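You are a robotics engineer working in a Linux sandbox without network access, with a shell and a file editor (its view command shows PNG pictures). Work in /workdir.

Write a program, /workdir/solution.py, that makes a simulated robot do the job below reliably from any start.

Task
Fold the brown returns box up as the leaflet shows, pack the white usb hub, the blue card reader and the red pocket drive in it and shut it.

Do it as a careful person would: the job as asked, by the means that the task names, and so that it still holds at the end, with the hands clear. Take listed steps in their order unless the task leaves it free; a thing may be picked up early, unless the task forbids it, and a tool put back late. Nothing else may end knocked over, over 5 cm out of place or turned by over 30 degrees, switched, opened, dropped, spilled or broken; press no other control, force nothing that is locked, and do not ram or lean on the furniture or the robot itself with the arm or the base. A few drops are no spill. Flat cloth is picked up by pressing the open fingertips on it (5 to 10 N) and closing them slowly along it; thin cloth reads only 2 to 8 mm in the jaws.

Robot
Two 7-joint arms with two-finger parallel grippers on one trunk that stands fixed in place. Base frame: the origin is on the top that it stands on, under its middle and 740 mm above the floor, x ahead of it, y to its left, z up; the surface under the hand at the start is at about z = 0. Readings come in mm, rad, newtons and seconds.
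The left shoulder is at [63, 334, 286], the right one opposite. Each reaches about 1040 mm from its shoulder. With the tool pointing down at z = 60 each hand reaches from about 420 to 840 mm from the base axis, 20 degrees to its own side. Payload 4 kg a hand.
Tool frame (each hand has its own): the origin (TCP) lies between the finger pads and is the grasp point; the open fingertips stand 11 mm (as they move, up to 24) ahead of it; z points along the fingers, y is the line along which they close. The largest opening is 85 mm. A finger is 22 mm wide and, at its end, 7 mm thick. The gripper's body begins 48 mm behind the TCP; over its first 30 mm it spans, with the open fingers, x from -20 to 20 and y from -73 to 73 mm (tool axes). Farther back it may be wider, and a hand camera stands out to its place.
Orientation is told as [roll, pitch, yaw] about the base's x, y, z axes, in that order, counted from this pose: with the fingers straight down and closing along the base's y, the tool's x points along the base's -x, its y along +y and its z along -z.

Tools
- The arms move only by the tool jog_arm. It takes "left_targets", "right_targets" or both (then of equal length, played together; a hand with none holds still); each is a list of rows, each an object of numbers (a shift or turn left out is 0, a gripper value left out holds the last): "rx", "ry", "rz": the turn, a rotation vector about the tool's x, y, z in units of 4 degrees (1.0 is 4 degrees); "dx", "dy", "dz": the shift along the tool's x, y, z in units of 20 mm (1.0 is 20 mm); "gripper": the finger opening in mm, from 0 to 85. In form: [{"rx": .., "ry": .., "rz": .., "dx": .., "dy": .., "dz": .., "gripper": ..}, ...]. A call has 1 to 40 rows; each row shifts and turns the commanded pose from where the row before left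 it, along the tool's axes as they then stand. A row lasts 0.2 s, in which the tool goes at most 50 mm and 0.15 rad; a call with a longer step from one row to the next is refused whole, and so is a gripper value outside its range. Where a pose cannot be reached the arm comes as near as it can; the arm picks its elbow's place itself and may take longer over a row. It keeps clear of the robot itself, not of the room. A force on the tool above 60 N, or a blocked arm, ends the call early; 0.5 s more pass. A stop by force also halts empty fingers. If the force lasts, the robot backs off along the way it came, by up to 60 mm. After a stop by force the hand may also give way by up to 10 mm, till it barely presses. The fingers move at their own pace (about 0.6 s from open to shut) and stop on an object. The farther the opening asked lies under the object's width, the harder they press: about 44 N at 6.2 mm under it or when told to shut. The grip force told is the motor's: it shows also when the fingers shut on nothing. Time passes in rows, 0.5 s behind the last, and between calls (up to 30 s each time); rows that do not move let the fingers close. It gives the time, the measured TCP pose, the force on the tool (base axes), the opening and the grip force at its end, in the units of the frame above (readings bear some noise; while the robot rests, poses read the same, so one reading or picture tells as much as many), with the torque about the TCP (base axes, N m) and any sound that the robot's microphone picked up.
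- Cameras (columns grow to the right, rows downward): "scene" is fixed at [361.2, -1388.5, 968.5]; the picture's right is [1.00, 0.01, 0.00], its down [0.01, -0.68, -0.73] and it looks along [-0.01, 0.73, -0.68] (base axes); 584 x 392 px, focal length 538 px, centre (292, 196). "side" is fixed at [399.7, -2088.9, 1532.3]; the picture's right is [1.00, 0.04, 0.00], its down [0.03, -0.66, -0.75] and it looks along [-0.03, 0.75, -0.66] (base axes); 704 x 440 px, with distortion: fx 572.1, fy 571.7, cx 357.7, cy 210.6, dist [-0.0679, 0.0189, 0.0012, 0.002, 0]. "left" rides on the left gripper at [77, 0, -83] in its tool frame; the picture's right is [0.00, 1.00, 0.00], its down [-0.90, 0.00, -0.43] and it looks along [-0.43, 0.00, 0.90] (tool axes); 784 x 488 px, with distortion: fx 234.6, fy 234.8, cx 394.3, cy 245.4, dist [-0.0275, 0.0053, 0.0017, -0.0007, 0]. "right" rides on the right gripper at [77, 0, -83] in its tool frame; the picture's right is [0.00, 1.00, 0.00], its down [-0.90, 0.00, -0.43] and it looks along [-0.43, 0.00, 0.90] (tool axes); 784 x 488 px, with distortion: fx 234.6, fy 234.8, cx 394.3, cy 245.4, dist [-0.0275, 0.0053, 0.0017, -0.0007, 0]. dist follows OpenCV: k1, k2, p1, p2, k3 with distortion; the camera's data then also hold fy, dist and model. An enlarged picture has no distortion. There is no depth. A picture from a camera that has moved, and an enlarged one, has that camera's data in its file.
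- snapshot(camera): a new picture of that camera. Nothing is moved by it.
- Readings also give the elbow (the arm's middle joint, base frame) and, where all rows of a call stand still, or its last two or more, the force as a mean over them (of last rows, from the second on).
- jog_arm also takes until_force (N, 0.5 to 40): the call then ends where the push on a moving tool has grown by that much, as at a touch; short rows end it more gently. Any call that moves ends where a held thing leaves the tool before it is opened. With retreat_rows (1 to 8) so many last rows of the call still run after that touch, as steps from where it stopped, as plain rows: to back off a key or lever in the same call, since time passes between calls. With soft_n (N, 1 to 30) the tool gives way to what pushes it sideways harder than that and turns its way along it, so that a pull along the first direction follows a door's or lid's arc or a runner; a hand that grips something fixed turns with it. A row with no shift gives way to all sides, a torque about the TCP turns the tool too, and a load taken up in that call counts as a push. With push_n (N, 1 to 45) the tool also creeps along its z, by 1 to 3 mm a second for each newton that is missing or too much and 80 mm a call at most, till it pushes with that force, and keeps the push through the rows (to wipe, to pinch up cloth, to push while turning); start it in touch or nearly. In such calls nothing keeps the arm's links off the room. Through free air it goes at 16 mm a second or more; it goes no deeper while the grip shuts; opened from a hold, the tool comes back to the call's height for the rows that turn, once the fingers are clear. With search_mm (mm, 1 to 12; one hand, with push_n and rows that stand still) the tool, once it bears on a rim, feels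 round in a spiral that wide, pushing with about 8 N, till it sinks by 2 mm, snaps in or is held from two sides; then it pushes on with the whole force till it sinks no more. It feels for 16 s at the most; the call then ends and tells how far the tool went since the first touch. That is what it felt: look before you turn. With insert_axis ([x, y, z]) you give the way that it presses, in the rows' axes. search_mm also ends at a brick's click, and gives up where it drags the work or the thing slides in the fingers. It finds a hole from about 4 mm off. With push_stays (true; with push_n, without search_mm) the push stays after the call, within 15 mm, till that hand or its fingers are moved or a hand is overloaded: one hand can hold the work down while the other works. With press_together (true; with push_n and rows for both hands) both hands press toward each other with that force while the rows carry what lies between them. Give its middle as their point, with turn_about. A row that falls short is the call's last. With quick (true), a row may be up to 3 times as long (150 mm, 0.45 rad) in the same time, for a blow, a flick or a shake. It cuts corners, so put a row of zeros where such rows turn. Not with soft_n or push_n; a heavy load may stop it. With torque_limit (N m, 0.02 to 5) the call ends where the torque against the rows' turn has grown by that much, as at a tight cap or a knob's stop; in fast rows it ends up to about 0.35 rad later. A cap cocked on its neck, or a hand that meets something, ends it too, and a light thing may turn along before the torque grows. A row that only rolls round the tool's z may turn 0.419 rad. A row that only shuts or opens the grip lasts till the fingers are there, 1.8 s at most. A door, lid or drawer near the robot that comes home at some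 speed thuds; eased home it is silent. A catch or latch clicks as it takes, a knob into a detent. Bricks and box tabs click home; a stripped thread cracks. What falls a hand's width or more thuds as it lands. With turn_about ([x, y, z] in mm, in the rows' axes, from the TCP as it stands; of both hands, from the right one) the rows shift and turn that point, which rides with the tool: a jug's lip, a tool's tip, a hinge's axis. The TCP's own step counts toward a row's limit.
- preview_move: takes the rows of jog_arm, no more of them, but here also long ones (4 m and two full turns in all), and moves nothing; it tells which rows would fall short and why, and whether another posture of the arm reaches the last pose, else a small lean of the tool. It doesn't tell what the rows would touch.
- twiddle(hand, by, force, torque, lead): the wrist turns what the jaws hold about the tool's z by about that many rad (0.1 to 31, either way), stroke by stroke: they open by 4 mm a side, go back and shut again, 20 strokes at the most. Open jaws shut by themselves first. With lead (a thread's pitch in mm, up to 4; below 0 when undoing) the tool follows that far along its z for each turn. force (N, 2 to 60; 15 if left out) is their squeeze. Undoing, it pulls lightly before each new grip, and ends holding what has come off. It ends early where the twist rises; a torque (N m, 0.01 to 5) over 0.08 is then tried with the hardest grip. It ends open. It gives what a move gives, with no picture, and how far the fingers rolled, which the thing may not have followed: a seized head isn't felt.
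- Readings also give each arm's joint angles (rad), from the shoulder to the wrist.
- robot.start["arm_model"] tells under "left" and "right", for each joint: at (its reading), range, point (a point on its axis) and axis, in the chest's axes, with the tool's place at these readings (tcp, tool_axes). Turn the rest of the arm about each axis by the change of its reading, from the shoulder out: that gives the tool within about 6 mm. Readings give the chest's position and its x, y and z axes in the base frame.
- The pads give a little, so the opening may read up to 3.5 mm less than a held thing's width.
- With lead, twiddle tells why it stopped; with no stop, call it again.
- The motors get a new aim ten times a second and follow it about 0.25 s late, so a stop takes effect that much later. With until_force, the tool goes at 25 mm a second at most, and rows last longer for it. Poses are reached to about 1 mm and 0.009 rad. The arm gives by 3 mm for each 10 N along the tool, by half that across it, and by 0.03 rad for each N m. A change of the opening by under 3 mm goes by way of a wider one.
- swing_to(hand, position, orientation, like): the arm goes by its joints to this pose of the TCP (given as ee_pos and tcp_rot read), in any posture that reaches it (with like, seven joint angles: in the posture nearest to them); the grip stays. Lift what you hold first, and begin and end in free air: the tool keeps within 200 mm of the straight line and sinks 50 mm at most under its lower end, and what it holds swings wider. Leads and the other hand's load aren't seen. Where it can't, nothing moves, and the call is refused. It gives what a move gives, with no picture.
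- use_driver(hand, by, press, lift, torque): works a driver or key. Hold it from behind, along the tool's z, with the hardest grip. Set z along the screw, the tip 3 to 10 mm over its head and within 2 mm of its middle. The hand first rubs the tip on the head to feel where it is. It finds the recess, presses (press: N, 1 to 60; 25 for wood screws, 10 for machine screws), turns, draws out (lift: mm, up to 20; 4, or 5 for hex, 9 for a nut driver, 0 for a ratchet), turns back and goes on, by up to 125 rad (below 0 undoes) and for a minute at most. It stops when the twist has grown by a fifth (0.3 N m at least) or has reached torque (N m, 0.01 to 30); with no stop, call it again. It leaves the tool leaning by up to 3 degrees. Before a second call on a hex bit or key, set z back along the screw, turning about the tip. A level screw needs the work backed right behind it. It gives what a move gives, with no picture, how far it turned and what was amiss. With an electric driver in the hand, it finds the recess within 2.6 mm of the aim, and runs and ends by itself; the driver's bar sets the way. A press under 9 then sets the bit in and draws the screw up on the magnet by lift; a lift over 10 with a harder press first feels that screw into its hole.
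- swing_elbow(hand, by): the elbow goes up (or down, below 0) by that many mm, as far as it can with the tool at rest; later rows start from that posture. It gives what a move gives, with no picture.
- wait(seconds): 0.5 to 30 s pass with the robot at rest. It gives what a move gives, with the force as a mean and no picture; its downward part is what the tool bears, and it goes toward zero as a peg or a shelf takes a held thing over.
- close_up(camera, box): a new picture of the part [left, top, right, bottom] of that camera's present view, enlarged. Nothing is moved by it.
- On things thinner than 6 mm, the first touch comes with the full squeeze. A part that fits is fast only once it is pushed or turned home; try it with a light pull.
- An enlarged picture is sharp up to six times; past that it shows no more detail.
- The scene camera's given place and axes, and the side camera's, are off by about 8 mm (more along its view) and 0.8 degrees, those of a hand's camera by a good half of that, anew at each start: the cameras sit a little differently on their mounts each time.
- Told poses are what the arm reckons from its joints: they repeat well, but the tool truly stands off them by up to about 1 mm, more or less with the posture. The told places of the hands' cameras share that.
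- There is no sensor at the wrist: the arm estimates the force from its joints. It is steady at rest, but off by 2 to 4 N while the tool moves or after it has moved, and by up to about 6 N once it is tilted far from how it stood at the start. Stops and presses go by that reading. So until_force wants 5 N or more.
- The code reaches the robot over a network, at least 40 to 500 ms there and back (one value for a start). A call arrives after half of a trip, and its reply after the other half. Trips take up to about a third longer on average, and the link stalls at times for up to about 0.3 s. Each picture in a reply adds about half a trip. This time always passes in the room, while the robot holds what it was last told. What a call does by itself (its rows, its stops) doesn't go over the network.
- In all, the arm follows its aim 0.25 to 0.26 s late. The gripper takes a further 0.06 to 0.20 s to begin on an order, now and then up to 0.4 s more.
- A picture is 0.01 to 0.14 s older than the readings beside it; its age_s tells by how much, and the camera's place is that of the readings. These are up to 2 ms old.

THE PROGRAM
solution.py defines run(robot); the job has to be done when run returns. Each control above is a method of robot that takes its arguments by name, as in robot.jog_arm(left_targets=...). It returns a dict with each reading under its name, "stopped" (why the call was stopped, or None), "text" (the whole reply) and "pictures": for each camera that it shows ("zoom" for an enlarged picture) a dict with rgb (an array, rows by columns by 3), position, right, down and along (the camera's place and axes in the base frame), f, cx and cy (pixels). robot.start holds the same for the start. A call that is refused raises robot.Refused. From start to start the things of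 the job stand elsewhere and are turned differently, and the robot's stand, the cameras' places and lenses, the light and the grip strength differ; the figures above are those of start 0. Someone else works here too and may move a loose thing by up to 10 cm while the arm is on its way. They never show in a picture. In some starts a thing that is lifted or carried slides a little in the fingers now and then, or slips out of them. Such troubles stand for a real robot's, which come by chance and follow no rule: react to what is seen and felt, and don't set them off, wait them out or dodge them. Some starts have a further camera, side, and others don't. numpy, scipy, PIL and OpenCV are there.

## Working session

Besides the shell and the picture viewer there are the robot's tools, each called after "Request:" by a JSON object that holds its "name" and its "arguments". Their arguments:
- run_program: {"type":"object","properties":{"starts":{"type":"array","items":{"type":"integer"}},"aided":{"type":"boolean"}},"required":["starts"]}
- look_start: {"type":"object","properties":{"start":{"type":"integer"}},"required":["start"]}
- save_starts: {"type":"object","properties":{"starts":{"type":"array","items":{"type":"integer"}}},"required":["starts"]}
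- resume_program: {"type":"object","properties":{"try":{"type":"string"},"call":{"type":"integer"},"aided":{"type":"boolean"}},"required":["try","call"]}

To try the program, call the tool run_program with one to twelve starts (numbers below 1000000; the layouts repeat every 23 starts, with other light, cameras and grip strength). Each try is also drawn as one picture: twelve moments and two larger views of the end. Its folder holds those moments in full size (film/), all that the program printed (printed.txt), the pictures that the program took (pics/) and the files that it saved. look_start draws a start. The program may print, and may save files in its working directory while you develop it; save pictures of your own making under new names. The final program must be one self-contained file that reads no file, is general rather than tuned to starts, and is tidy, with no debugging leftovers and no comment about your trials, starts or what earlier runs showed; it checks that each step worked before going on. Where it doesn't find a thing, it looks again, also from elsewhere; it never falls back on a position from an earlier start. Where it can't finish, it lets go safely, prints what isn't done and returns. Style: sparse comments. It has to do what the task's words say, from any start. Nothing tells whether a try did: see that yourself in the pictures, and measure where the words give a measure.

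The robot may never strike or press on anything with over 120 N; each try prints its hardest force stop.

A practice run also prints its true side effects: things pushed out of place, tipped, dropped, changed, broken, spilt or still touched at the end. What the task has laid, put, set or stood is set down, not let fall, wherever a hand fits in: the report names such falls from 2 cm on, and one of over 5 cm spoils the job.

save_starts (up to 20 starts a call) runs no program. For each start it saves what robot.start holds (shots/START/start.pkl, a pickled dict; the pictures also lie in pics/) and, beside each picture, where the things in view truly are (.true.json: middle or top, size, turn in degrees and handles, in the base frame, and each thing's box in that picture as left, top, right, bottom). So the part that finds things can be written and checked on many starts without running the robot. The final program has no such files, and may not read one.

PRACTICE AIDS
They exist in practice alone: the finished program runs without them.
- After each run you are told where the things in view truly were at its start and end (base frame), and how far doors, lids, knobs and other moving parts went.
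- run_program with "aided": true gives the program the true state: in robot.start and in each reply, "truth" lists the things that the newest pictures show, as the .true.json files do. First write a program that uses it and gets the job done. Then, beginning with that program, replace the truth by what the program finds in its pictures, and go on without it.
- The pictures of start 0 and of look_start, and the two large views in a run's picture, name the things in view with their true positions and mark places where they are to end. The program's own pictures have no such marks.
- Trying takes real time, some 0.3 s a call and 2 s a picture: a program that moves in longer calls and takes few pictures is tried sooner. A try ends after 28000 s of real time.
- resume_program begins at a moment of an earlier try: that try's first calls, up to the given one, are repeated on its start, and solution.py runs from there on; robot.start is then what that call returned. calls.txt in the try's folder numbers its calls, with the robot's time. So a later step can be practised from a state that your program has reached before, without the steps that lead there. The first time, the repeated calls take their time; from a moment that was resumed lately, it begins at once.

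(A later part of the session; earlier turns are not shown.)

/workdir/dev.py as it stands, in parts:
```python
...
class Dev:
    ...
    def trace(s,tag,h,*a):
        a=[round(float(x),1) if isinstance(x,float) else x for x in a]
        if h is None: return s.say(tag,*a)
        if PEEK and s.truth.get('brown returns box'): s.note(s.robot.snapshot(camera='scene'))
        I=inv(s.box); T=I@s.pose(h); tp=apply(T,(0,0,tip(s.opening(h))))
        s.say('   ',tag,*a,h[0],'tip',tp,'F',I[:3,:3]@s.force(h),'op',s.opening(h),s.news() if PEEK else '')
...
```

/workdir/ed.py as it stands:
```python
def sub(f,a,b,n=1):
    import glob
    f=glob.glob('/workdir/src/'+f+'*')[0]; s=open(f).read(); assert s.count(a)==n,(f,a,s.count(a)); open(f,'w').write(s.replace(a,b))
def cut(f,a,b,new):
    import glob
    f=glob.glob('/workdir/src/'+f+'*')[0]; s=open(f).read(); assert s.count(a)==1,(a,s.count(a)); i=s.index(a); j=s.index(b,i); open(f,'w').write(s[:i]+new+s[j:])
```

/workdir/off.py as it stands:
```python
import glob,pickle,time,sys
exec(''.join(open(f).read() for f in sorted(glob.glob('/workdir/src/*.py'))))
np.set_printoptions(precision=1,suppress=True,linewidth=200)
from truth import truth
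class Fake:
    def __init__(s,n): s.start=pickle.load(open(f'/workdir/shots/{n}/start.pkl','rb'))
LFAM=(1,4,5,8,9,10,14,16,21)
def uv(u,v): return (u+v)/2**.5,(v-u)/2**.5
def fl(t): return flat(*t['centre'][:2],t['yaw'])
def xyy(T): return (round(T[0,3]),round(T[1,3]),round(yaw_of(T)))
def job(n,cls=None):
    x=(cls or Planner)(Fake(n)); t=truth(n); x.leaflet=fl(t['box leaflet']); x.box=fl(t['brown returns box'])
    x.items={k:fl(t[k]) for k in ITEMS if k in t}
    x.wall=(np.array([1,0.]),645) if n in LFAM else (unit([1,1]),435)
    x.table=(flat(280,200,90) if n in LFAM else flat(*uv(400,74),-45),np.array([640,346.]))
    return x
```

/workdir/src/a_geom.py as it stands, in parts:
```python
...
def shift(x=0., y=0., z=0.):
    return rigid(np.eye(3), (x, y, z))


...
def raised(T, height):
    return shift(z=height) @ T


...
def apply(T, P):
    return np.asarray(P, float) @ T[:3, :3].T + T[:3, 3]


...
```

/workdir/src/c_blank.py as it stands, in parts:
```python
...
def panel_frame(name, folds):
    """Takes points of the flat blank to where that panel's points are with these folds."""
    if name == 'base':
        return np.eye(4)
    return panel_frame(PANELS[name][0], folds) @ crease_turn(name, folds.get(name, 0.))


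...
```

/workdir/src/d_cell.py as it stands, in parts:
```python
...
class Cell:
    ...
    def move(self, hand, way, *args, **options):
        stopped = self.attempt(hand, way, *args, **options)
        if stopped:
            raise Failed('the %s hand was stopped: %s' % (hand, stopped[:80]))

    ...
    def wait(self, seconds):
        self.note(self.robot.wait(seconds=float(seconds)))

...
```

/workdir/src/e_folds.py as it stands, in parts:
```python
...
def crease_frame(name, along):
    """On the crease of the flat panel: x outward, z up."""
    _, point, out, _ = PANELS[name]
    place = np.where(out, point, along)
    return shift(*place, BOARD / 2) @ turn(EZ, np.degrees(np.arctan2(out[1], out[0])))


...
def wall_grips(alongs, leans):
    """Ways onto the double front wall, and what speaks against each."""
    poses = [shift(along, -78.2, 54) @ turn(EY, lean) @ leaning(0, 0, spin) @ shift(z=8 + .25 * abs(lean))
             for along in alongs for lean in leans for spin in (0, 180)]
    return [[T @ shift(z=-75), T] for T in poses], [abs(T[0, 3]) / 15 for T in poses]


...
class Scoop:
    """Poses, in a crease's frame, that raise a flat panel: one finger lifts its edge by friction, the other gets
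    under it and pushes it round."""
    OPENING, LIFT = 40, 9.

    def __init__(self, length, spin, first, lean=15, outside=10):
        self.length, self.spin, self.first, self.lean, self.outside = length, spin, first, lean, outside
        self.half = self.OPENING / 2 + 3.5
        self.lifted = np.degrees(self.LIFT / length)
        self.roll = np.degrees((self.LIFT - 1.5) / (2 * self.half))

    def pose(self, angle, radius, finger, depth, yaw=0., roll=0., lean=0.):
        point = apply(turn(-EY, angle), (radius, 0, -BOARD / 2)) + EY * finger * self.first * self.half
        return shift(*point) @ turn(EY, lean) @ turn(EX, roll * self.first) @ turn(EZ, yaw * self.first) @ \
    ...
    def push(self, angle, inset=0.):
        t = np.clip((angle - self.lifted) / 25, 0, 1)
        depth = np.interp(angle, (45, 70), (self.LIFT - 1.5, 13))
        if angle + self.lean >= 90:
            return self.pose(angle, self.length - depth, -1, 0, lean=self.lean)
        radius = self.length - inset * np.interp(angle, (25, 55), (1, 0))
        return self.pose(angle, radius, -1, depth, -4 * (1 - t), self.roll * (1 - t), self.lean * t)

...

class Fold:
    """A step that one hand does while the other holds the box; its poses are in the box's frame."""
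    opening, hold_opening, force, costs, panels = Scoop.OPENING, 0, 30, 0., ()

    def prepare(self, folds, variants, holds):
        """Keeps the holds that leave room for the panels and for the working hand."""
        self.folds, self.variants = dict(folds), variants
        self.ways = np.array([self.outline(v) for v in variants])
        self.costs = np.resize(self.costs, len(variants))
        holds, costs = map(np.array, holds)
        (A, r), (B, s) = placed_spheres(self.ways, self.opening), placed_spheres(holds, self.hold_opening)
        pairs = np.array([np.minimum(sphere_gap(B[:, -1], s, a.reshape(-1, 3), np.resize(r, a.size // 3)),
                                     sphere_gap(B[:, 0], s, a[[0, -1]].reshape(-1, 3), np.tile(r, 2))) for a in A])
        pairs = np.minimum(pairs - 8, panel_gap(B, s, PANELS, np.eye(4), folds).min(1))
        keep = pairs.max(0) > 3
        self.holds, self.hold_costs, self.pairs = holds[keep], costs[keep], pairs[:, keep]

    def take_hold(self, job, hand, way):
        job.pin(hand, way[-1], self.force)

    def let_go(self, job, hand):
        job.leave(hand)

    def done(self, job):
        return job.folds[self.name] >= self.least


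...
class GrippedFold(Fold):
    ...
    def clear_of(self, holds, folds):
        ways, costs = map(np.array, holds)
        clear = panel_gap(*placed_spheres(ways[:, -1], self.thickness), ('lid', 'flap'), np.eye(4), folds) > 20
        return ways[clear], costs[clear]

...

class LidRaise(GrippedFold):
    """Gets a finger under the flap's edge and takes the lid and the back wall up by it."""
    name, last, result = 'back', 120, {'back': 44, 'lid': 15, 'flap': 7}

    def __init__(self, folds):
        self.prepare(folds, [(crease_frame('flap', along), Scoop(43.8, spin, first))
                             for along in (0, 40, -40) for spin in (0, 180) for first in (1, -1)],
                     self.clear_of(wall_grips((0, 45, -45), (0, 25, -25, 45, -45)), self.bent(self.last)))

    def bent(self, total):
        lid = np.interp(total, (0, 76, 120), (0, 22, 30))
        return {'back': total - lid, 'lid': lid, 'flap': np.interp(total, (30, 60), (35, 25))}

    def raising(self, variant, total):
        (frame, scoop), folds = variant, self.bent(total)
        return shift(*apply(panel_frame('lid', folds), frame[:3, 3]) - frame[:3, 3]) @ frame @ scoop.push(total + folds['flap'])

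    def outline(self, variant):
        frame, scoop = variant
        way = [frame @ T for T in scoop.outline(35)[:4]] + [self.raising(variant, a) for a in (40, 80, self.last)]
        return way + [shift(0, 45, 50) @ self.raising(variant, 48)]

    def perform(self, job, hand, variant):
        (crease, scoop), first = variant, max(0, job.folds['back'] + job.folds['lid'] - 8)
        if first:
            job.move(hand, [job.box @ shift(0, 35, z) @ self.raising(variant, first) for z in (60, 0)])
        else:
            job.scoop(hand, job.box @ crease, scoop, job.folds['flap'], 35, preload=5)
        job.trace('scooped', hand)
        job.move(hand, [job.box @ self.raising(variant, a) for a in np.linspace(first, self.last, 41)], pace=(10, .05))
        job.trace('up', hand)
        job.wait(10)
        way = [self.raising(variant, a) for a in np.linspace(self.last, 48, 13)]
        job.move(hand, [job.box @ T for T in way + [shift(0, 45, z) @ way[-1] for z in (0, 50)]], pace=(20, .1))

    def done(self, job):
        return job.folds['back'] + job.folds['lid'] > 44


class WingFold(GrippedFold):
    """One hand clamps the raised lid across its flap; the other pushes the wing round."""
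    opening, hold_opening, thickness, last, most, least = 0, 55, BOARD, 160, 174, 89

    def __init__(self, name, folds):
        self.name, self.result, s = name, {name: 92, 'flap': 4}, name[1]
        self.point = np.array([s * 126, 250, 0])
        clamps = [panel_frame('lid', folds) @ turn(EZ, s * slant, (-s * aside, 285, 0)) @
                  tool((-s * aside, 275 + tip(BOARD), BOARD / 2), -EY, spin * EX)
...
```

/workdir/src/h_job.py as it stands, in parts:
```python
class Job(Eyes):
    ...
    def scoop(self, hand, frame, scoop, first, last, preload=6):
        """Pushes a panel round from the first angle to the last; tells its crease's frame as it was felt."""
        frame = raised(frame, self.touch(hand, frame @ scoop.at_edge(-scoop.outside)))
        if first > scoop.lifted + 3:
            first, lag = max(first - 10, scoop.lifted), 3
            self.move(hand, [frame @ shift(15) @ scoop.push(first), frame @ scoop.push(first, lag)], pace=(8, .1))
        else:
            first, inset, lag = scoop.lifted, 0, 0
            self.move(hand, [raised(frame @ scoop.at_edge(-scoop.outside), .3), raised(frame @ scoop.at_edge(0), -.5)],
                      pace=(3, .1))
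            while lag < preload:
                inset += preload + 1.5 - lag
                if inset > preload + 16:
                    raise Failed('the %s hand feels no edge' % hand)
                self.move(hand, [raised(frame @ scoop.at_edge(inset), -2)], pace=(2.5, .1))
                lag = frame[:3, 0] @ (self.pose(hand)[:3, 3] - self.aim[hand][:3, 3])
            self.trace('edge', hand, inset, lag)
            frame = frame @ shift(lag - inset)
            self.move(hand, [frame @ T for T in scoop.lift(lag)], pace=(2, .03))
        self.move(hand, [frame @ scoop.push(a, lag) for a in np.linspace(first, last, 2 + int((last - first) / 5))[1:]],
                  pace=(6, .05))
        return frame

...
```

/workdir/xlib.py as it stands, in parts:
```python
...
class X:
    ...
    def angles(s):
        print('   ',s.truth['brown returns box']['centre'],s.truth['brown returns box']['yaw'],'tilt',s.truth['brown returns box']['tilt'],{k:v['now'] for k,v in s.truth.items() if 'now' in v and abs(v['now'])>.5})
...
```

```bash
cd /workdir && ./lg 071_start246 | head -70; echo ------; ./lg 072_start256 | head -50; ls pics v | head -40
```

```text
#0 plan (0, '(391 -280 44.8)') (2, '(437 -258 7.3)')
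#0 == step 9 back place (391 -280 44.8)
#0 slide right 4 4 29.5
#3 glance r err[-1.0 -2.2 -0.6] held err[0.7 -0.4 -0.6] (101, 0)
#6 clasp r tip [ 44.9 -78.2 22. ] F [ 1.2 -1.1 0.2] op 9.6 true (346 -228 38.0) side+=89 ear+-=90 ear++=85 front=90 rim=81 inner=99 side-=89 ear-+=85 ear--=90
#12 look err[-0.0 0.0 -0.4] (208, 0) ear-- 83/90 | true (392 -281 45.0) 
#12 team 25.4 left 4 [-39. -78.2 41.1] [ 4.2 0. -9.1]
#17 glance r err[-0.5 -1.2 -0.2] held err[-0.0 0.0 -0.4] (145, 0)
#18 glance l err[-0.5 -0.3 -0.3] held err[-0.0 0.0 -0.4] (64, 0)
#21 clasp r tip [-28.8 -77.7 18.7] F [-0.4 -1.6 0.4] op 9.6 true (392 -280 45.0) 
#22 glance l err[0.2 -0.3 -0.6] held err[-0.0 -1.0 -0.4] (63, 0)
#29 edge 12.2 6.5 l tip [ 39.9 339.1 0. ] F [-1.1 13.2 4.3] op 40.8 true (397 -285 44.0) 
#32 scooped l tip [ 42.7 328.3 18.6] F [ 1.3 13.9 0.9] op 40.4 true (399 -288 43.0) lid=6
#34 half l tip [ 40.1 252.2 165.9] F [ 0.9 4.7 -0.9] op 40.4 true (392 -280 44.0) lid=30 flap=3
#37 up l tip [ 40.3 -8.9 204.9] F [1.6 2.9 0.8] op 40.4 true (392 -280 44.0) lid=33 ear-+=89
#44 look err[0.6 -2.3 0.4] (187, 0) back 44/44 lid 15/15 flap -2/2 ear-- 83/90 | true (392 -280 44.0) back=44 lid=15 ear-+=86 flap=2
#44 == step 10 wing+ place (391 -280 44.8)
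#44 team 26.0 left 5 [ 0. 209.3 176.3] [ 0. -5.4 -8.4]
#50 glance r err[-1.1 -1.5 0.4] held err[0.6 -2.3 0.4] (194, 5)
#51 glance l err[1.7 -0.8 0.7] held err[0.6 -2.3 0.4] (112, 0)
#54 clasp r tip [ -0.3 191.6 158.8] F [0.2 2.3 2.5] op 2.9 true (393 -281 44.0) flap=-0
#55 glance l err[1.4 -0.8 0.6] held err[-0.4 -1.3 0.4] (112, 1)
#58 angle 133.6 145 l tip [ 82.1 157.4 142.7] F [ 7.4 -0.4 -2.4] op 0.0 true (377 -305 41.0) wing+=128 back=40 lid=17 flap=2
#60 angle 148.4 159 l tip [ 76.4 161. 141.6] F [ 5.9 0. -2.8] op 0.0 true (379 -303 42.0) wing+=142 lid=19
#62 angle 154.9 164.9 l tip [ 74.4 162.8 140.7] F [ 6.1 -1.2 -0.1] op 0.0 true (379 -302 42.0) wing+=149 back=38
#64 waited l tip [ 74.1 163.1 140.6] F [ 5.4 -0.4 -0.2] op 0.0 true (379 -302 42.0) 
#71 look err[-0.1 -2.0 0.1] (177, 0) flap -1/1 ear-- 82/90 wing+ 91/90 | true (382 -297 40.0) wing+=90 back=41 lid=15
#71 == step 11 wing- place (437 -258 7.3)
#71 transfer red pocket drive left [ 558.6 -152. ] [219.5 -7.5]
#75 spot red True err[0.1 2.2 -0.3] (48, 0)
#76 drift 4.8 mm 0.5 deg over 65 mm 0 deg transfer [ 0.8 1.2 0. 0.7 -0. 1.3 -2.3]
#77 drift 4.8 mm 0.6 deg over 25 mm 0 deg set_aside [ 0.8 1.2 0. 0.7 -0.1 1.2 -2.3]
#78 drift 5.2 mm 0.5 deg over 0 mm 0 deg grip [ 0.8 1.2 0.1 0.7 -0. 1.2 -2.3]
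#79 clasp l tip [229.7 -1.5 2.6] F [-0.3 2.4 -0.2] op 49.9 true (382 -297 40.0) 
#80 drift 6.7 mm 0.4 deg over 247 mm 30 deg transfer [ 0.8 0.7 -0.1 1. 0.1 1.4 -1.9]
#83 glance l err[-1.6 0.4 0.2] held err[-0.1 -2.0 0.1] (20, 1)
#86 down 0 stopped in row 20 (left hand): the force l tip [ 64.5 327.6 2.4] F [0.5 2.5 0.6] op 49.9 true (382 -297 40.0) 
#89 spot red True err[2.0 0.6 -0.6] (48, 0)
#89 slide right 8 8 29.0
#93 glance r err[-0.7 -1.2 0.2] held err[-0.1 -2.0 0.1] (74, 0)
#96 clasp r tip [ 0.1 -78.1 21.3] F [ 0.5 -0.3 1.6] op 9.6 true (382 -298 40.0) 
#102 look err[0.1 -1.0 0.2] (156, 5) ear-- 82/90 | true (437 -258 7.0) inner=97
#102 team 15.8 right 5 [ 0. 209.3 176.3] [ 0. -5.4 -8.4]
#109 glance l err[1.2 2.0 -0.2] held err[0.1 -1.0 0.2] (164, 5)
#110 glance r err[-0.5 -1.8 0.4] held err[0.1 -1.0 0.2] (102, 0)
#113 clasp l tip [ -0.3 200.2 152.6] F [0.5 2.3 2.7] op 2.9 true (437 -258 7.0) flap=-0
#114 glance r err[-0.8 -2.5 0.2] held err[0.1 -1.0 0.2] (102, 0)
#117 angle 121.4 145 r tip [-83.7 163. 134.1] F [-12.9 -0.5 -3.7] op 0.0 true (483 -251 15.0) lid=12 wing-=102 flap=2
#119 angle 147.1 159 r tip [-77.5 167.6 134. ] F [-7.2 -2. -1.5] op 0.0 true (474 -256 12.0) back=38 lid=16 wing-=135
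#121 angle 157.0 166.7 r tip [-74.5 169.7 132.7] F [-6.1 -3.1 1.2] op 0.0 true (471 -257 11.0) back=36 lid=18 wing-=146
#123 waited r tip [-74.1 170. 132.7] F [-4.4 -2.2 0.8] op 0.0 true (470 -257 11.0) wing-=150
#129 look err[0.2 -0.4 -0.2] (160, 5) flap 3/1 wing- 90/89 ear-- 82/90 | true (460 -259 12.0) back=38 lid=15 wing-=89
#129 == step 12 flap place (437 -258 7.3)
#129 transfer blue card reader right [ 557.4 -391.7] [ 498.3 -408.4]
#132 spot blue True err[-0.4 -1.7 0.2] (40, 0)
#136 clasp r tip [ 67.7 -149.4 2.6] F [0.7 1.9 0.5] op 42.0 true (460 -259 12.0) 
#140 glance r err[-0.6 -1.0 -0.1] held err[0.2 -0.4 -0.2] (65, 0)
#143 down 0 stopped in row 20 (right hand): the forc r tip [ 6.3 -154. 2.6] F [-0.4 1.7 2.1] op 42.0 true (460 -259 12.0) 
#146 spot blue True err[-1.0 -1.1 -0.6] (40, 0)
#146 slide right 4 4 28.2
#150 glance r err[-0.1 -0.1 -0.1] held err[0.2 -0.4 -0.2] (83, 0)
#153 clasp r tip [ -0.3 -78.2 21.8] F [-2.5 1.7 2.6] op 9.6 true (460 -259 12.0) 
#159 look err[-0.4 -1.4 0.0] (166, 4) ear-- 81/90 | true (438 -257 7.0) 
#159 team 17.9 left 6 [-51. -78.2 41.1] [-4.2 0. -9.1]
#164 glance r err[0.9 -0.7 0.4] held err[-0.4 -1.4 0.0] (57, 0)
#165 glance l err[-2.8 0.9 0.3] held err[-0.4 -1.4 0.0] (68, 0)
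#168 clasp r tip [-61.3 -77.4 19.7] F [ 0.4 0.8 -0.1] op 9.6 true (438 -257 7.0) rim=83
#169 glance l err[-2.9 1.0 0.4] held err[-0.4 -1.4 0.0] (69, 0)
#172 clasp l tip [ 21.9 226.1 173.6] F [-0.6 2.3 4.2] op 3.1 true (438 -257 7.0) 
#174 bent l tip [ 21.4 200.6 155.4] F [-3.6 3.9 3.3] op 3.1 true (437 -257 7.0) lid=18 flap=120
------
#0 plan (0, '(501 -384 165.1)') (1, '(171 -139 -82.4)') (2, '(481 -500 60.1)') (3, '(381 -401 157.6)')
#0 == step 9 back place (501 -384 165.1)
#0 transfer white usb hub right [ 454.1 -734.2] [ 669.8 -582.9]
#3 spot white True err[-3.1 -1.1 0.8] (44, 0)
#7 clasp r tip [-220.1 -160.9 2.2] F [2.8 1.5 4.8] op 32.0 true (451 -462 54.0) side+=89 ear++=85 ear+-=90 inner=99 rim=81 ear--=90 front=90 side-=90 ear-+=84
#11 glance r err[-3.6 -2.9 0.5] held err[-1.5 0.2 0.8] (40, 0)
#14 down 0 stopped in row 9 (right hand): the force r tip [ 27.9 -249.5 2.4] F [0.4 2.4 3.5] op 32.0 true (451 -462 54.0) 
#17 spot white True err[-2.2 -2.5 1.0] (42, 2)
#17 slide right 16 16 28.6
#20 glance r err[-0.8 -2.4 0.8] held err[-1.5 0.2 0.8] (135, 0)
#23 clasp r tip [ 44.5 -78.5 21. ] F [1.1 2.1 2.4] op 9.6 true (449 -462 54.0) 
#29 look err[-3.2 -0.6 0.7] (202, 0) ear-- 83/90 | true (501 -384 165.0) 
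#29 team 31.6 right 2 [ 39. -78.2 41.1] [-4.2 0. -9.1]
#34 glance l err[1.4 2.5 0.9] held err[-3.2 -0.6 0.7] (105, 17)
#35 glance r err[-7.2 -1.2 0.5] held err[-3.2 -0.6 0.7] (41, 0)
#38 clasp l tip [ 28.7 -78.4 19.2] F [ 0.8 0.3 -1.6] op 9.6 true (501 -386 165.0) 
#39 glance r err[-6.7 -0.5 0.7] held err[-3.2 1.4 0.7] (44, 0)
#46 edge 10.7 5.6 r tip [ -1.1 339.8 0.4] F [-0.6 7.6 3.5] op 40.8 true (504 -381 165.0) 
#49 scooped r tip [ -0.3 331.8 16. ] F [1.4 7.4 2.9] op 40.3 true (505 -379 165.0) lid=5
#53 up r tip [ 0.8 -9.4 203.7] F [ 0.6 -1.9 3.9] op 40.3 true (502 -386 166.0) back=10 lid=41 flap=3
#61 look err[-3.8 0.9 0.2] (177, 0) back 16/11 lid 13/20 flap 7/1 ear-- 83/90 | true (502 -385 166.0) lid=20 flap=1
#61 == step 9 back place (501 -384 165.1)
#61 team 31.6 right 2 [ 39. -78.2 41.1] [-4.2 0. -9.1]
#66 glance l err[0.9 2.8 0.1] held err[-3.8 0.9 0.2] (86, 5)
#67 glance r err[-4.9 -2.0 0.2] held err[-3.8 0.9 0.2] (18, 2)
#70 clasp l tip [ 28.9 -78.7 19.4] F [-0.8 0.1 0. ] op 9.6 true (502 -385 166.0) rim=82
#71 glance r err[-6.5 -1.4 -0.0] held err[-3.8 0.9 0.2] (17, 0)
#73 scooped r tip [ 0.4 345.5 94.1] F [ 0.2 -3.3 3.4] op 40.0 true (502 -385 166.0) 
#76 up r tip [ 0.2 -9.1 203.7] F [ 1.2 -0.7 3.7] op 40.0 true (503 -385 166.0) 
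#84 look err[-4.3 1.5 0.8] (178, 0) back 15/10 lid 14/22 flap 7/1 ear-- 83/90 | true (503 -385 166.0) 
#84 == step 9 back place (501 -384 165.1)
#84 team 31.6 right 2 [ 39. -78.2 41.1] [-4.2 0. -9.1]
#89 glance l err[0.7 3.2 0.6] held err[-4.3 1.5 0.8] (88, 5)
#90 glance r err[-5.0 -1.8 1.0] held err[-4.3 1.5 0.8] (19, 0)
#93 clasp l tip [ 29. -78.3 19.4] F [-0.1 1. 0.2] op 9.6 true (503 -385 166.0) 
#94 glance r err[-4.9 -1.1 0.9] held err[-4.3 1.5 0.8] (19, 0)
#96 scooped r tip [ -0. 343.8 95.2] F [ 1.2 -1.6 4.3] op 39.7 true (504 -385 167.0) 
#99 up r tip [ 0.4 -8.4 203.2] F [ 1.2 -1.8 2.7] op 39.7 true (504 -385 167.0) 
#107 look err[-3.6 1.1 0.4] (175, 0) back 15/10 lid 15/22 flap 7/1 ear-- 83/90 | true (504 -384 167.0) inner=97 lid=22
#107 == step 9 back place (501 -384 165.1)
#107 team 31.6 right 2 [ 39. -78.2 41.1] [-4.2 0. -9.1]
#112 glance l err[0.8 3.1 0.3] held err[-3.6 1.1 0.4] (87, 3)
#113 glance r err[-6.5 -1.8 0.3] held err[-3.6 1.1 0.4] (19, 2)
#116 clasp l tip [ 28.8 -77.9 19.4] F [-0.7 0.9 -0.2] op 9.6 true (505 -384 167.0) 
#117 glance r err[-6.6 -0.5 0.4] held err[-4.6 1.1 0.4] (23, 1)
#119 scooped r tip [ -0. 343.1 96. ] F [ 0.5 -1.6 2.6] op 40.3 true (505 -384 167.0) 
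#122 up r tip [ 0.1 -9.1 203. ] F [ 2.9 -0.8 2.9] op 40.3 true (505 -384 168.0) 
#130 look err[-3.4 1.5 1.2] (178, 0) back 16/11 lid 14/22 flap 6/1 ear-- 83/90 | true (505 -384 167.0) 
#130 == step 9 back place (501 -384 165.1)
#130 team 31.6 right 2 [ 39. -78.2 41.1] [-4.2 0. -9.1]
pics:

v:
a.png
b.png
m.png
o_056.png
o_060_start12.png
scenes0.png
scenes1.png
```

```bash
cd /workdir && sed -n 60,125p src/h_job.py; sed -n 1,148p src/f_plan.py
```

```text
        fold.perform(self, hand, fold.variants[i])
        fold.let_go(self, holder)

    def retreat(self):
        for hand in sorted(HANDS, key=lambda h: self.asked[h] == 0 and self.opening(h) < 1):
            self.aim[hand] = self.pose(hand)
            if self.aim[hand][2, 3] < 130:
                if self.asked[hand] == 0 and self.opening(hand) > 1:
                    self.attempt(hand, [self.aim[hand]], min(85, self.opening(hand) + 18))
                self.attempt(hand, [raised(self.aim[hand], 130 - self.aim[hand][2, 3])], pace=(12, .1))

    def handles(self):
        """Ways to take hold of the box, the opening for them, and the thickness between the fingers."""
        if self.folds['inner'] > 80:
            return wall_grips((0, 45, -45), (0, 25, -25))[0], 35, 9.5
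        walls = [s for s in (1, -1) if self.folds['side', s] > 80]
        if walls:
            poses = [panel_frame(('side', s), self.folds) @ turn(EZ, lean, (s * 150, y, 0)) @
                     tool((s * 158, y, BOARD / 2), -s * EX, spin * EY)
                     for s in walls for y in (0, 35, -35) for lean in (0, 20, -20) for spin in (1, -1)]
            return [[T @ shift(z=-75), T] for T in poses], 35, BOARD
        poses = [touching((0, y, BOARD), leaning(0, 0, spin), -EZ, 85) for y in (40, -30, -120, 110, 200)
                 for spin in range(0, 360, 45)]
        return [[raised(T, 110), T] for T in poses], 85, 0

    def slide(self, path):
        """Slides the box along as much of the path as one hand can go."""
        handles, opening, thickness = self.handles()
        for count in sorted({len(path) * k // 6 for k in range(1, 7)} - {0, 1}, reverse=True):
            ways = np.array([[path[0] @ over, *(path[:count] @ at), path[count - 1] @ over] for over, at in handles])
            best = self.choose(ways, opening, costs=[np.linalg.norm(at[:2, 3] - MIDDLE[:2]) / 30 for _, at in handles])
            if best:
                break
        else:
            raise Failed('no hand can slide the box')
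        _, hand, i, Q = best
        self.trace('slide', None, hand, count, len(path), best[0])
        self.begin(hand, ways[i, 0], Q, opening, placed(path[:count], outline_points(self.folds)).reshape(-1, 3) + 60 * EZ)
        self.glance(hand)
        if thickness:
            self.move(hand, ways[i, 1:2])
            self.clasp(hand, thickness)
            self.move(hand, ways[i, 2:-1], pace=(20, .1), holding=True)
            self.grip(hand, opening)
        else:
            self.drag(hand, ways[i, 1:-1], 12)
        self.relocate(path[count - 1])
        self.move(hand, ways[i, -1:])
        self.overlook()

    def around(self, name, P, box, folds):
        """Distances from the points to each panel and to each of the other items."""
        blocks = [(box @ panel_frame(panel, folds), *BOUNDS[panel]) for panel in PANELS]
        for item in set(self.items) - {name}:
            length, width, height, _ = ITEMS[item]
            blocks.append((self.items[item], (-length / 2, -width / 2, 0), (length / 2, width / 2, height)))
        return np.array([block_distance(P, *block) for block in blocks])

    def knuckle_gap(self, name, poses, opening, box, folds):
        C, r = placed_spheres(poses, opening)
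        return (self.around(name, C[..., r > 15, :], box, folds) - r[r > 15]).min((0, -1))

    def grip_margins(self, name, place, box, folds, picking=True):
        """For each hand and each grip on an item in this place; to pick it, the fingers need room beside it."""
        width, takes = ITEMS[name][1], place @ item_grips(name)[0]
        reach = [self.rate(hand, takes, width + 22)[1].reshape(3, -1).max(0) for hand in HANDS]


MIDDLE = np.array([0., 60., 0.])


def placed(frames, points):
    return points @ frames[..., :3, :3].swapaxes(-1, -2) + frames[..., None, :3, 3]


class Planner(Cell):
    """Finds where the box has to lie for the hands to get at it, and how it gets there."""

    def team(self, fold, box, enough=99):
        """Best choice for a fold: margin, working hand, variant, its joint angles, the hold and its joint angles."""
        top, best = -99, (-99,)
        for hand in HANDS:
            Q, margin = self.rate(hand, box @ fold.ways, fold.opening)
            some = np.argsort(np.resize(fold.costs, len(Q)) - margin)[:8]
            some = some[margin[some] > 0]
            if not len(some):
                continue
            variant, (A, r) = some % len(fold.ways), self.arms[hand].spheres(Q[some], fold.opening)
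            bound = np.minimum(margin[some, None], fold.pairs[variant])
            price = fold.costs[variant, None] + fold.hold_costs
            order = np.argsort(-(bound - price).max(0, initial=-99), kind='stable')
            for batch in np.array_split(order, 1 + len(order) // 40):
                if best[0] > enough or (bound - price)[:, batch].max(initial=-99) <= top:
                    break
                H, room = self.rate(other(hand), box @ fold.holds[batch], fold.hold_opening)
                holds = np.resize(batch, len(H))
                least = np.minimum(bound[:, holds], room)
                hope = (least - price[:, holds]).max(0)
                for j in np.argsort(-hope)[:30]:
                    if hope[j] <= top or room[j] <= 0 or best[0] > enough:
                        break
                    B, s = self.arms[other(hand)].spheres(H[j], fold.hold_opening)
                    gaps = [sphere_gap(A[:, ends], r, B[k], s).min(1) for ends, k in ((slice(None), -1), ([0, -1], 0), ([-2], -2))]
                    gap = np.minimum(least[:, j], np.min(gaps, 0) - 12)
                    merit = gap - price[:, holds[j]] - np.maximum(0, 12 - gap)
                    k = np.argmax(merit)
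                    if merit[k] > top and gap[k] > 0:
                        top, best = merit[k], (gap[k], hand, variant[k], Q[some[k]], fold.holds[holds[j]], H[j])
        return best

    def stand_gap(self, P):
        gaps = [segment_distance(P, a, b) - size for a, b, size in MAST]
        return np.min(gaps + [np.linalg.norm(P[..., :2] - arm.base[:2], axis=-1) - 60 for arm in self.arms.values()], 0)

    def box_gap(self, boxes, points, overhang=0, slips_under=False):
        """Least gap between the box in these places and what is around it; flat card slips under the robot."""
        if boxes.ndim > 2 and len(boxes) > 500:
            return np.concatenate([self.box_gap(part, points, overhang, slips_under) for part in np.array_split(boxes, 200)])
        P = placed(boxes, points)
        stand = np.maximum(self.stand_gap(P), np.where(slips_under & (points[:, 2] < 2), 21, -99))
        return np.min([leaflet_distance(P, self.leaflet), stand, self.wall[1] - P[..., :2] @ self.wall[0],
                       self.table_gap(P) + overhang], (0, -1))

    def distance(self, a, b):
        return np.linalg.norm(apply(a, MIDDLE) - apply(b, MIDDLE)) + 150 * apart(a, b)[1]

    def spread(self, start, folds):
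        """Places all over the table, the last being the start; the cost of the way to each, and its forerunner."""
        frame, half = self.table
        axes = [np.arange(130 - h, h - 129, 20.) for h in half] + [np.arange(0, 360, 7.5)]
        grid = np.stack(np.meshgrid(*axes, indexing='ij'), -1)
        x, y, yaw = grid.reshape(-1, 3).T
        places = np.tile(np.eye(4), (len(x), 1, 1))
        places[:, :3, :3], places[:, 0, 3], places[:, 1, 3] = Rot.from_euler('z', yaw[:, None], True).as_matrix(), x, y
        places = np.concatenate([frame @ places @ shift(*-MIDDLE), [start]])
        points = outline_points(folds)
        gap = self.box_gap(places, points, 90, True)
        toll = 1 + (np.maximum(0, 32 - gap) / 10) ** 3
        index, edges = np.arange(len(x)).reshape(grid.shape[:3]), []
        for step in list(product((-1, 0, 1), repeat=3))[14:]:
            inside = tuple(slice(max(0, -d), n - max(0, d)) for d, n in zip(step[:2], index.shape))
            a, b = index[inside].ravel(), np.roll(index, np.negative(step), (0, 1, 2))[inside].ravel()
            edges.append((a, b, 20 * np.linalg.norm(step) * np.maximum(toll[a], toll[b])))
        near = np.linalg.norm(placed(places[:-1], np.array([(0, -150, 0), (0, 280, 0)])) -
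                              apply(start, [(0, -150, 0), (0, 280, 0)]), axis=-1).max(1)
        first = np.argsort(near)[:20]
        edges.append((first * 0 + len(x), first, 1 + near[first] * toll[first]))
        a, b, weight = map(np.concatenate, zip(*edges))
        return places, *dijkstra(coo_matrix((weight, (a, b)), (len(places),) * 2).tocsr(), False, len(x), True)

    def box_path(self, start, goal, folds):
        """A clear way for the box, in steps of 30 mm or less."""
        places, _, before = self.spread(start, folds)
        i = np.argmin(np.linalg.norm((places - goal)[:, :2] * (200, 200, 0, 1), axis=(1, 2)))
        path, points = [goal], outline_points(folds)
        while i >= 0:
            path.insert(0, places[i])
            i = before[i]
        gap = self.box_gap(np.array(path), points, 90, True)
        way, i = [start], 0
        while i < len(path) - 1:
            for j in range(len(path) - 1, i, -1):
                steps = 1 + int(self.distance(path[i], path[j]) / 30)
                part = np.array(between(path[i] @ shift(*MIDDLE), path[j] @ shift(*MIDDLE), steps)) @ shift(*-MIDDLE)
                along = np.interp(np.linspace(i, j, steps + 1)[1:], range(len(gap)), gap)
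                if (self.box_gap(part, points, 90, True) > np.minimum(along - 4, 28)).all():
                    break
            way, i = way + list(part), j
        return np.array(way)

    def with_detour(self, path):
        """Flat card turns under the fingers only while it is also drawn along."""
        points, direct = outline_points(self.folds), [path[0]] + between(path[0], path[:6][-1], 8)
        detours = [np.array([shift(*apply(turn(EZ, bearing), (60 - 15 * abs(i - 4)) * EX)) @ T for i, T in enumerate(direct)])
                   for bearing in range(0, 360, 30)]
        return np.concatenate([max(detours, key=lambda way: self.box_gap(way[1:-1], points, 90, True).min()), path[6:]])

    def place_for(self, steps, start):
        """A place near the start that suits many of the next steps, and their number."""
        places, costs, _ = self.spread(start, steps[0].folds)
        some = np.nonzero(costs < 6000)[0]
        some = np.random.default_rng(0).permutation(some[self.box_gap(places[some], outline_points(steps[0].folds)) > 12])
        outlines, best = [outline_points(fold.folds) for fold in steps], (-np.inf,)

        def rating(i):
            least, result = 35, (-np.inf,)
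            for count, (fold, points) in enumerate(zip(steps, outlines), 1):
                least = min(least, self.team(fold, places[i], 22)[0] if self.box_gap(places[i], points) > 12 else 0)
                if least < 4:
                    break
                result = max(result, (250 * count + np.interp(least, (4, 12, 22), (-900, 0, 300)) - costs[i] / 2, i, count))
            return result

        for begin in range(0, len(some), 350):
            best = max(best, *map(rating, some[begin:begin + 350]))
            if best[0] > -np.inf:
                break
        if best[0] == -np.inf:
            raise Failed('no place where the hands can fold the %s' % (steps[0].name,))
        tried = set(some[:begin + 350])
        while True:
            near = np.linalg.norm((places[some] - places[best[1]])[:, :2] * (150, 150, 0, 1), axis=(1, 2))
            fresh = set(some[np.argsort(near)[:20]]) - tried
            if not fresh:
                return places[best[1]], best[2]
            best, tried = max(best, *map(rating, fresh)), tried | fresh

    def plan(self, steps):
        """The box's place for each step."""
        places = [self.box]
        while len(places) <= len(steps):
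            place, count = self.place_for(steps[len(places) - 1:], places[-1])
            places += [place] * count
        return places[1:]
```

```bash
cd /workdir && cat ed.py && cp -r src bak/src_072 && cat > /tmp/e.py <<'EOF'
from ed import *
sub('e','''    OPENING, LIFT = 40, 9.

''','''    OPENING, LIFT, DEPTH = 40, 9., 13
    # ranges of the panel's angle
    LEANING, EASING, DEEPENING = 25, (25, 55), (45, 70)

''')
sub('e','''        t = np.clip((angle - self.lifted) / 25, 0, 1)
        depth = np.interp(angle, (45, 70), (self.LIFT - 1.5, 13))
''','''        t = np.clip((angle - self.lifted) / self.LEANING, 0, 1)
        depth = np.interp(angle, self.DEEPENING, (self.LIFT - 1.5, self.DEPTH))
''')
sub('e','np.interp(angle, (25, 55), (1, 0))','np.interp(angle, self.EASING, (1, 0))')
sub('e','''class Fold:
''','''class LidScoop(Scoop):
    """The lid's edge wanders as its two creases bend, so the finger has to get far under it."""
    DEPTH, LEANING, EASING, DEEPENING = 32, 6, (5, 12), (22, 50)


class Fold:
''')
cut('e','class LidRaise(GrippedFold):','class WingFold(GrippedFold):','''class LidRaise(GrippedFold):
    """Gets a finger under the flap's edge and takes the lid and the back wall up by it."""
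    name, last, result = 'back', 120, {'back': 44, 'lid': 15, 'flap': 2}

    def __init__(self, folds):
        self.prepare(folds, [(crease_frame('back', along), LidScoop(250.1, spin, first, 35))
                             for along in (0, 40, -40) for spin in (0, 180) for first in (1, -1)],
                     self.clear_of(wall_grips((0, 45, -45), (0, 25, -25, 45, -45)), {'back': 90, 'lid': self.last - 90}))

    def raising(self, variant, total):
        """From upright on, the back wall is at its stop and the lid turns alone."""
        frame, scoop = variant
        if total <= 90:
            return frame @ scoop.push(total)
        return raised(frame, 53.1) @ LidScoop(197, scoop.spin, scoop.first, scoop.lean).push(total)

    def outline(self, variant):
        frame, scoop = variant
        way = [frame @ T for T in scoop.outline(90)[:3]] + [self.raising(variant, a) for a in (8, 45, 85, self.last)]
        return way + [shift(0, 45, 50) @ self.raising(variant, 48)]

    def perform(self, job, hand, variant):
        (crease, scoop), box = variant, job.box
        edge, first = apply(panel_frame('flap', job.folds), (0, 331.6, 0))[2], 25
        if edge > 25:
            box, first = box @ shift(y=-12), min(edge / 8, 8)
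            job.move(hand, [box @ shift(0, 50, z) @ self.raising(variant, first) for z in (90, 0)])
        else:
            job.scoop(hand, box @ crease, scoop, 0, first, preload=5)
        job.trace('scooped', hand)
        job.move(hand, [box @ self.raising(variant, a) for a in np.linspace(first, 55, 15)], pace=(8, .05))
        job.trace('half', hand)
        job.move(hand, [box @ self.raising(variant, a) for a in np.linspace(58, 85, 10)], pace=(8, .05))
        job.trace('more', hand)
        job.move(hand, [box @ self.raising(variant, a) for a in np.linspace(88, self.last, 11)], pace=(8, .05))
        job.trace('up', hand)
        job.wait(10)
        way = [self.raising(variant, a) for a in np.linspace(self.last, 48, 13)]
        job.move(hand, [box @ T for T in way + [shift(0, 45, z) @ way[-1] for z in (0, 50)]], pace=(20, .1))

    def done(self, job):
        return job.folds['back'] + job.folds['lid'] > 44


''')
sub('h','''        self.move(hand, [frame @ scoop.push(a, lag) for a in np.linspace(first, last, 2 + int((last - first) / 5))[1:]],
                  pace=(6, .05))
''','''        angles = np.linspace(first, last, 2 + int(5 * (last - first) / scoop.LEANING))
        self.move(hand, [frame @ scoop.push(a, lag) for a in angles[1:]], pace=(6, .05))
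''')
EOF
PYTHONPATH=. python3 /tmp/e.py; sed -n 1,140p src/d_cell.py; cat t6.py
```

```text
def sub(f,a,b,n=1):
    import glob
    f=glob.glob('/workdir/src/'+f+'*')[0]; s=open(f).read(); assert s.count(a)==n,(f,a,s.count(a)); open(f,'w').write(s.replace(a,b))
def cut(f,a,b,new):
    import glob
    f=glob.glob('/workdir/src/'+f+'*')[0]; s=open(f).read(); assert s.count(a)==1,(a,s.count(a)); i=s.index(a); j=s.index(b,i); open(f,'w').write(s[:i]+new+s[j:])


SAFE = 25
NOWHERE = np.full((1, 3), 1e4)


class Cell:
    """The robot, with what is known of the room around it."""

    def __init__(self, robot):
        self.robot = robot
        self.state = dict(robot.start)
        self.arms = {h: Arm(robot.start['arm_model'][h], robot.start['chest position']) for h in HANDS}
        self.aim = {h: self.pose(h) for h in HANDS}
        self.asked = dict.fromkeys(HANDS, 85)
        self.table = self.wall = self.leaflet = self.box = None
        self.folds, self.items = dict(FLAT), {}
        self.clicks = 0
        self.shunned = []

    def note(self, reply):
        self.state.update(reply)
        self.clicks += reply['text'].count('click')
        return reply

    def pose(self, hand):
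        R = Rot.from_euler('xyz', self.state[hand + '_tcp_rot']).as_matrix() @ TOOL_DOWN
        return rigid(R, self.state[hand + '_ee_pos'])

    def joints(self, hand):
        return np.array(self.state[hand + '_joint angles'])

    def force(self, hand):
        return np.array(self.state[hand + '_ft_force'])

    def opening(self, hand):
        return self.state[hand + '_opening']

    def rows(self, hand, way):
        rows = []
        for a, b in zip([self.aim[hand]] + way, way):
            d = inv(a) @ b
            values = [*d[:3, 3] / 20, *np.degrees(Rot.from_matrix(d[:3, :3]).as_rotvec()) / 4]
            rows.append(dict(zip(('dx', 'dy', 'dz', 'rx', 'ry', 'rz'), map(float, values))))
        return rows

    def attempt(self, hand, way, opening=None, pace=(30, .12), holding=False, **options):
        """Takes the hand through the poses; tells why it stopped early, if it did."""
        way, steps, grips = list(way), [], []
        for i, (a, b) in enumerate(zip([self.aim[hand]] + way, way)):
            length, angle = apart(a, b)
            part = between(a, b, max(1, int(np.ceil(max(length / pace[0], angle / pace[1])))))
            steps += part
            grips += [None if opening is None else float(np.resize(opening, len(way))[i])] * len(part)
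        while steps:
            rows = self.rows(hand, steps[:40])
            for row, grip in zip(rows, grips):
                if grip is not None and grip != self.asked[hand] or grip is not None and row is rows[0]:
                    row['gripper'] = self.asked[hand] = grip
            reply = self.note(self.robot.jog_arm(**{hand + '_targets': rows}, **options))
            stopped = reply['stopped'] or ('out of reach' if 'out of reach' in reply['text'] else None)
            self.aim[hand] = self.pose(hand) if stopped or holding or 'push_n' in options else steps[len(rows) - 1]
            if stopped and (holding or 'left the tool' not in stopped):
                return stopped
            if stopped:
                done = max(0, int(re.search(r'row (\d+)', stopped + ' row 2').group(1)) - 1)
                return self.attempt(hand, steps[done:], None if opening is None else grips[done:], pace, **options)
            steps, grips = steps[40:], grips[40:]

    def move(self, hand, way, *args, **options):
        stopped = self.attempt(hand, way, *args, **options)
        if stopped:
            raise Failed('the %s hand was stopped: %s' % (hand, stopped[:80]))

    def grip(self, hand, opening):
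        if opening != self.asked[hand]:
            self.move(hand, [self.aim[hand]], opening)
        return self.opening(hand)

    def wait(self, seconds):
        self.note(self.robot.wait(seconds=float(seconds)))

    def touch(self, hand, T):
        """Comes down onto what lies under the pose; tells how much higher than expected it is."""
        self.move(hand, [raised(T, 25), raised(T, 5)])
        if not self.attempt(hand, [raised(T, -10)], pace=(1.5, .1), until_force=5):
            raise Failed('nothing felt under the %s hand' % hand)
        return self.pose(hand)[2, 3] - T[2, 3]

    def downward(self, hand):
        return (self.aim[hand][:3, :3].T @ -EZ).tolist()

    def press(self, hand, force, stays=True):
        return self.attempt(hand, [self.aim[hand]] * 8, push_n=force, push_stays=stays, insert_axis=self.downward(hand))

    def drag(self, hand, way, force):
        """Presses on what lies under the first pose and takes it along the others."""
        self.touch(hand, way[0])
        self.press(hand, force, stays=False)
        self.move(hand, way[1:], pace=(10, .05), push_n=force, insert_axis=self.downward(hand))

    def give(self, hand):
        """The shift that makes up for how far the arm gives under its present load."""
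        return shift(*self.aim[hand][:3, 3] - self.pose(hand)[:3, 3])

    def leave(self, hand, height=45):
        T = raised(self.pose(hand), height)
        self.move(hand, [T, T @ shift(z=-55)])

    def swing(self, hand, T, q):
        turned = Rot.from_matrix(T[:3, :3] @ TOOL_DOWN).as_euler('xyz')
        try:
            reply = self.note(self.robot.swing_to(hand=hand, position=T[:3, 3].tolist(), orientation=turned.tolist(),
                                                  like=q.tolist()))
        except self.robot.Refused:
            self.aim[hand] = self.pose(hand)
            return self.move(hand, [*map(self.arms[hand].pose, np.linspace(self.joints(hand), q, 9)[1:-1]), T])
        self.aim[hand] = self.pose(hand) if reply['stopped'] else T
        if reply['stopped']:
            raise Failed('the %s arm was stopped on its way' % hand)

    def table_gap(self, P):
        frame, half = self.table
        return (half - np.abs(apply(inv(frame), P)[..., :2])).min(-1)

    def room_gap(self, hand, C, r):
        """Least gap between an arm's balls and the table, what may stand beyond it, the wall, the leaflet and the
        robot's own stand."""
        C, r = C[..., :-4, :], r[:-4]
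        own, second = self.arms[hand].base, self.arms[other(hand)].base
        gaps = [segment_distance(C, a, b) - r - size for a, b, size in MAST + [(second, second + 290 * EZ, 57)]]
        gaps += [segment_distance(C[..., :16, :], own, own + 290 * EZ) - r[:16] - 60, (C[..., 2] - r + 15)[..., r > 20]]
        if self.leaflet is not None:
            gaps += [leaflet_distance(C, self.leaflet) - r, self.wall[1] - C[..., :2] @ self.wall[0] - r,
                     np.maximum(self.table_gap(C) + 250, C[..., 2] - 260) - r]
        return np.min([gap.min(-1) for gap in gaps], 0)

    def balls(self, hand):
        return self.arms[hand].spheres(self.joints(hand), self.opening(hand))

from off import *
S=leaflet_steps()
for n in map(int,sys.argv[1:]):
    x=job(n); t=time.time()
    try:
        P=x.plan(S); pickle.dump(P,open(f'/tmp/dplan{n}.pkl','wb'))
        print(n,'L' if n in LFAM else 'R','%.0fs'%(time.time()-t),*[(k,xyy(p)) for k,(p,q) in enumerate(zip(P,[None]+P)) if p is not q],'|',
              *['%d%s'%(b[0],b[1][0]) for b in (x.team(f,p) for f,p in zip(S[9:],P[9:]))],flush=True)
    except Failed as e: print(n,e,flush=True)
```

```bash
cd /workdir && cat > /tmp/e.py <<'EOF'
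from ed import *
cut('e','''        (crease, scoop), box = variant, job.box
''','''        job.trace('half', hand)''','''        (crease, scoop), edge = variant, apply(panel_frame('flap', job.folds), (0, 331.6, 0))[2]
        if edge > 25:
            box, first = job.box @ shift(y=-12), min(edge / 8, 8)
            job.move(hand, [box @ shift(0, 50, z) @ self.raising(variant, first) for z in (90, 0)])
        else:
            box, first = job.box @ shift(y=-3), 12
            job.scoop(hand, job.box @ crease, scoop, 0, first, preload=5)
        job.trace('scooped', hand)
        job.move(hand, [box @ self.raising(variant, a) for a in np.linspace(first, 30, 8)[1:]], pace=(8, .05))
        job.trace('less', hand)
        job.move(hand, [box @ self.raising(variant, a) for a in np.linspace(33, 55, 8)], pace=(8, .05))
''')
EOF
PYTHONPATH=. python3 /tmp/e.py; ./m eyes peek replan 068_start246@359 068_start256@337; (timeout 500 python3 t6.py 3 > /tmp/t6a.txt 2>&1 &) ; timeout 500 python3 t6.py 16; sleep 20; cat /tmp/t6a.txt
```

```text
16 L 97s (0, (252, -128, 15)) (5, (338, -132, 45)) (11, (396, -230, 0)) | 19r 22l 22r 10l 11l
3 R 85s (0, (486, -461, 45)) (10, (518, -404, 90)) (12, (424, -456, 142)) | 24l 17l 17r 18r 17r
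```

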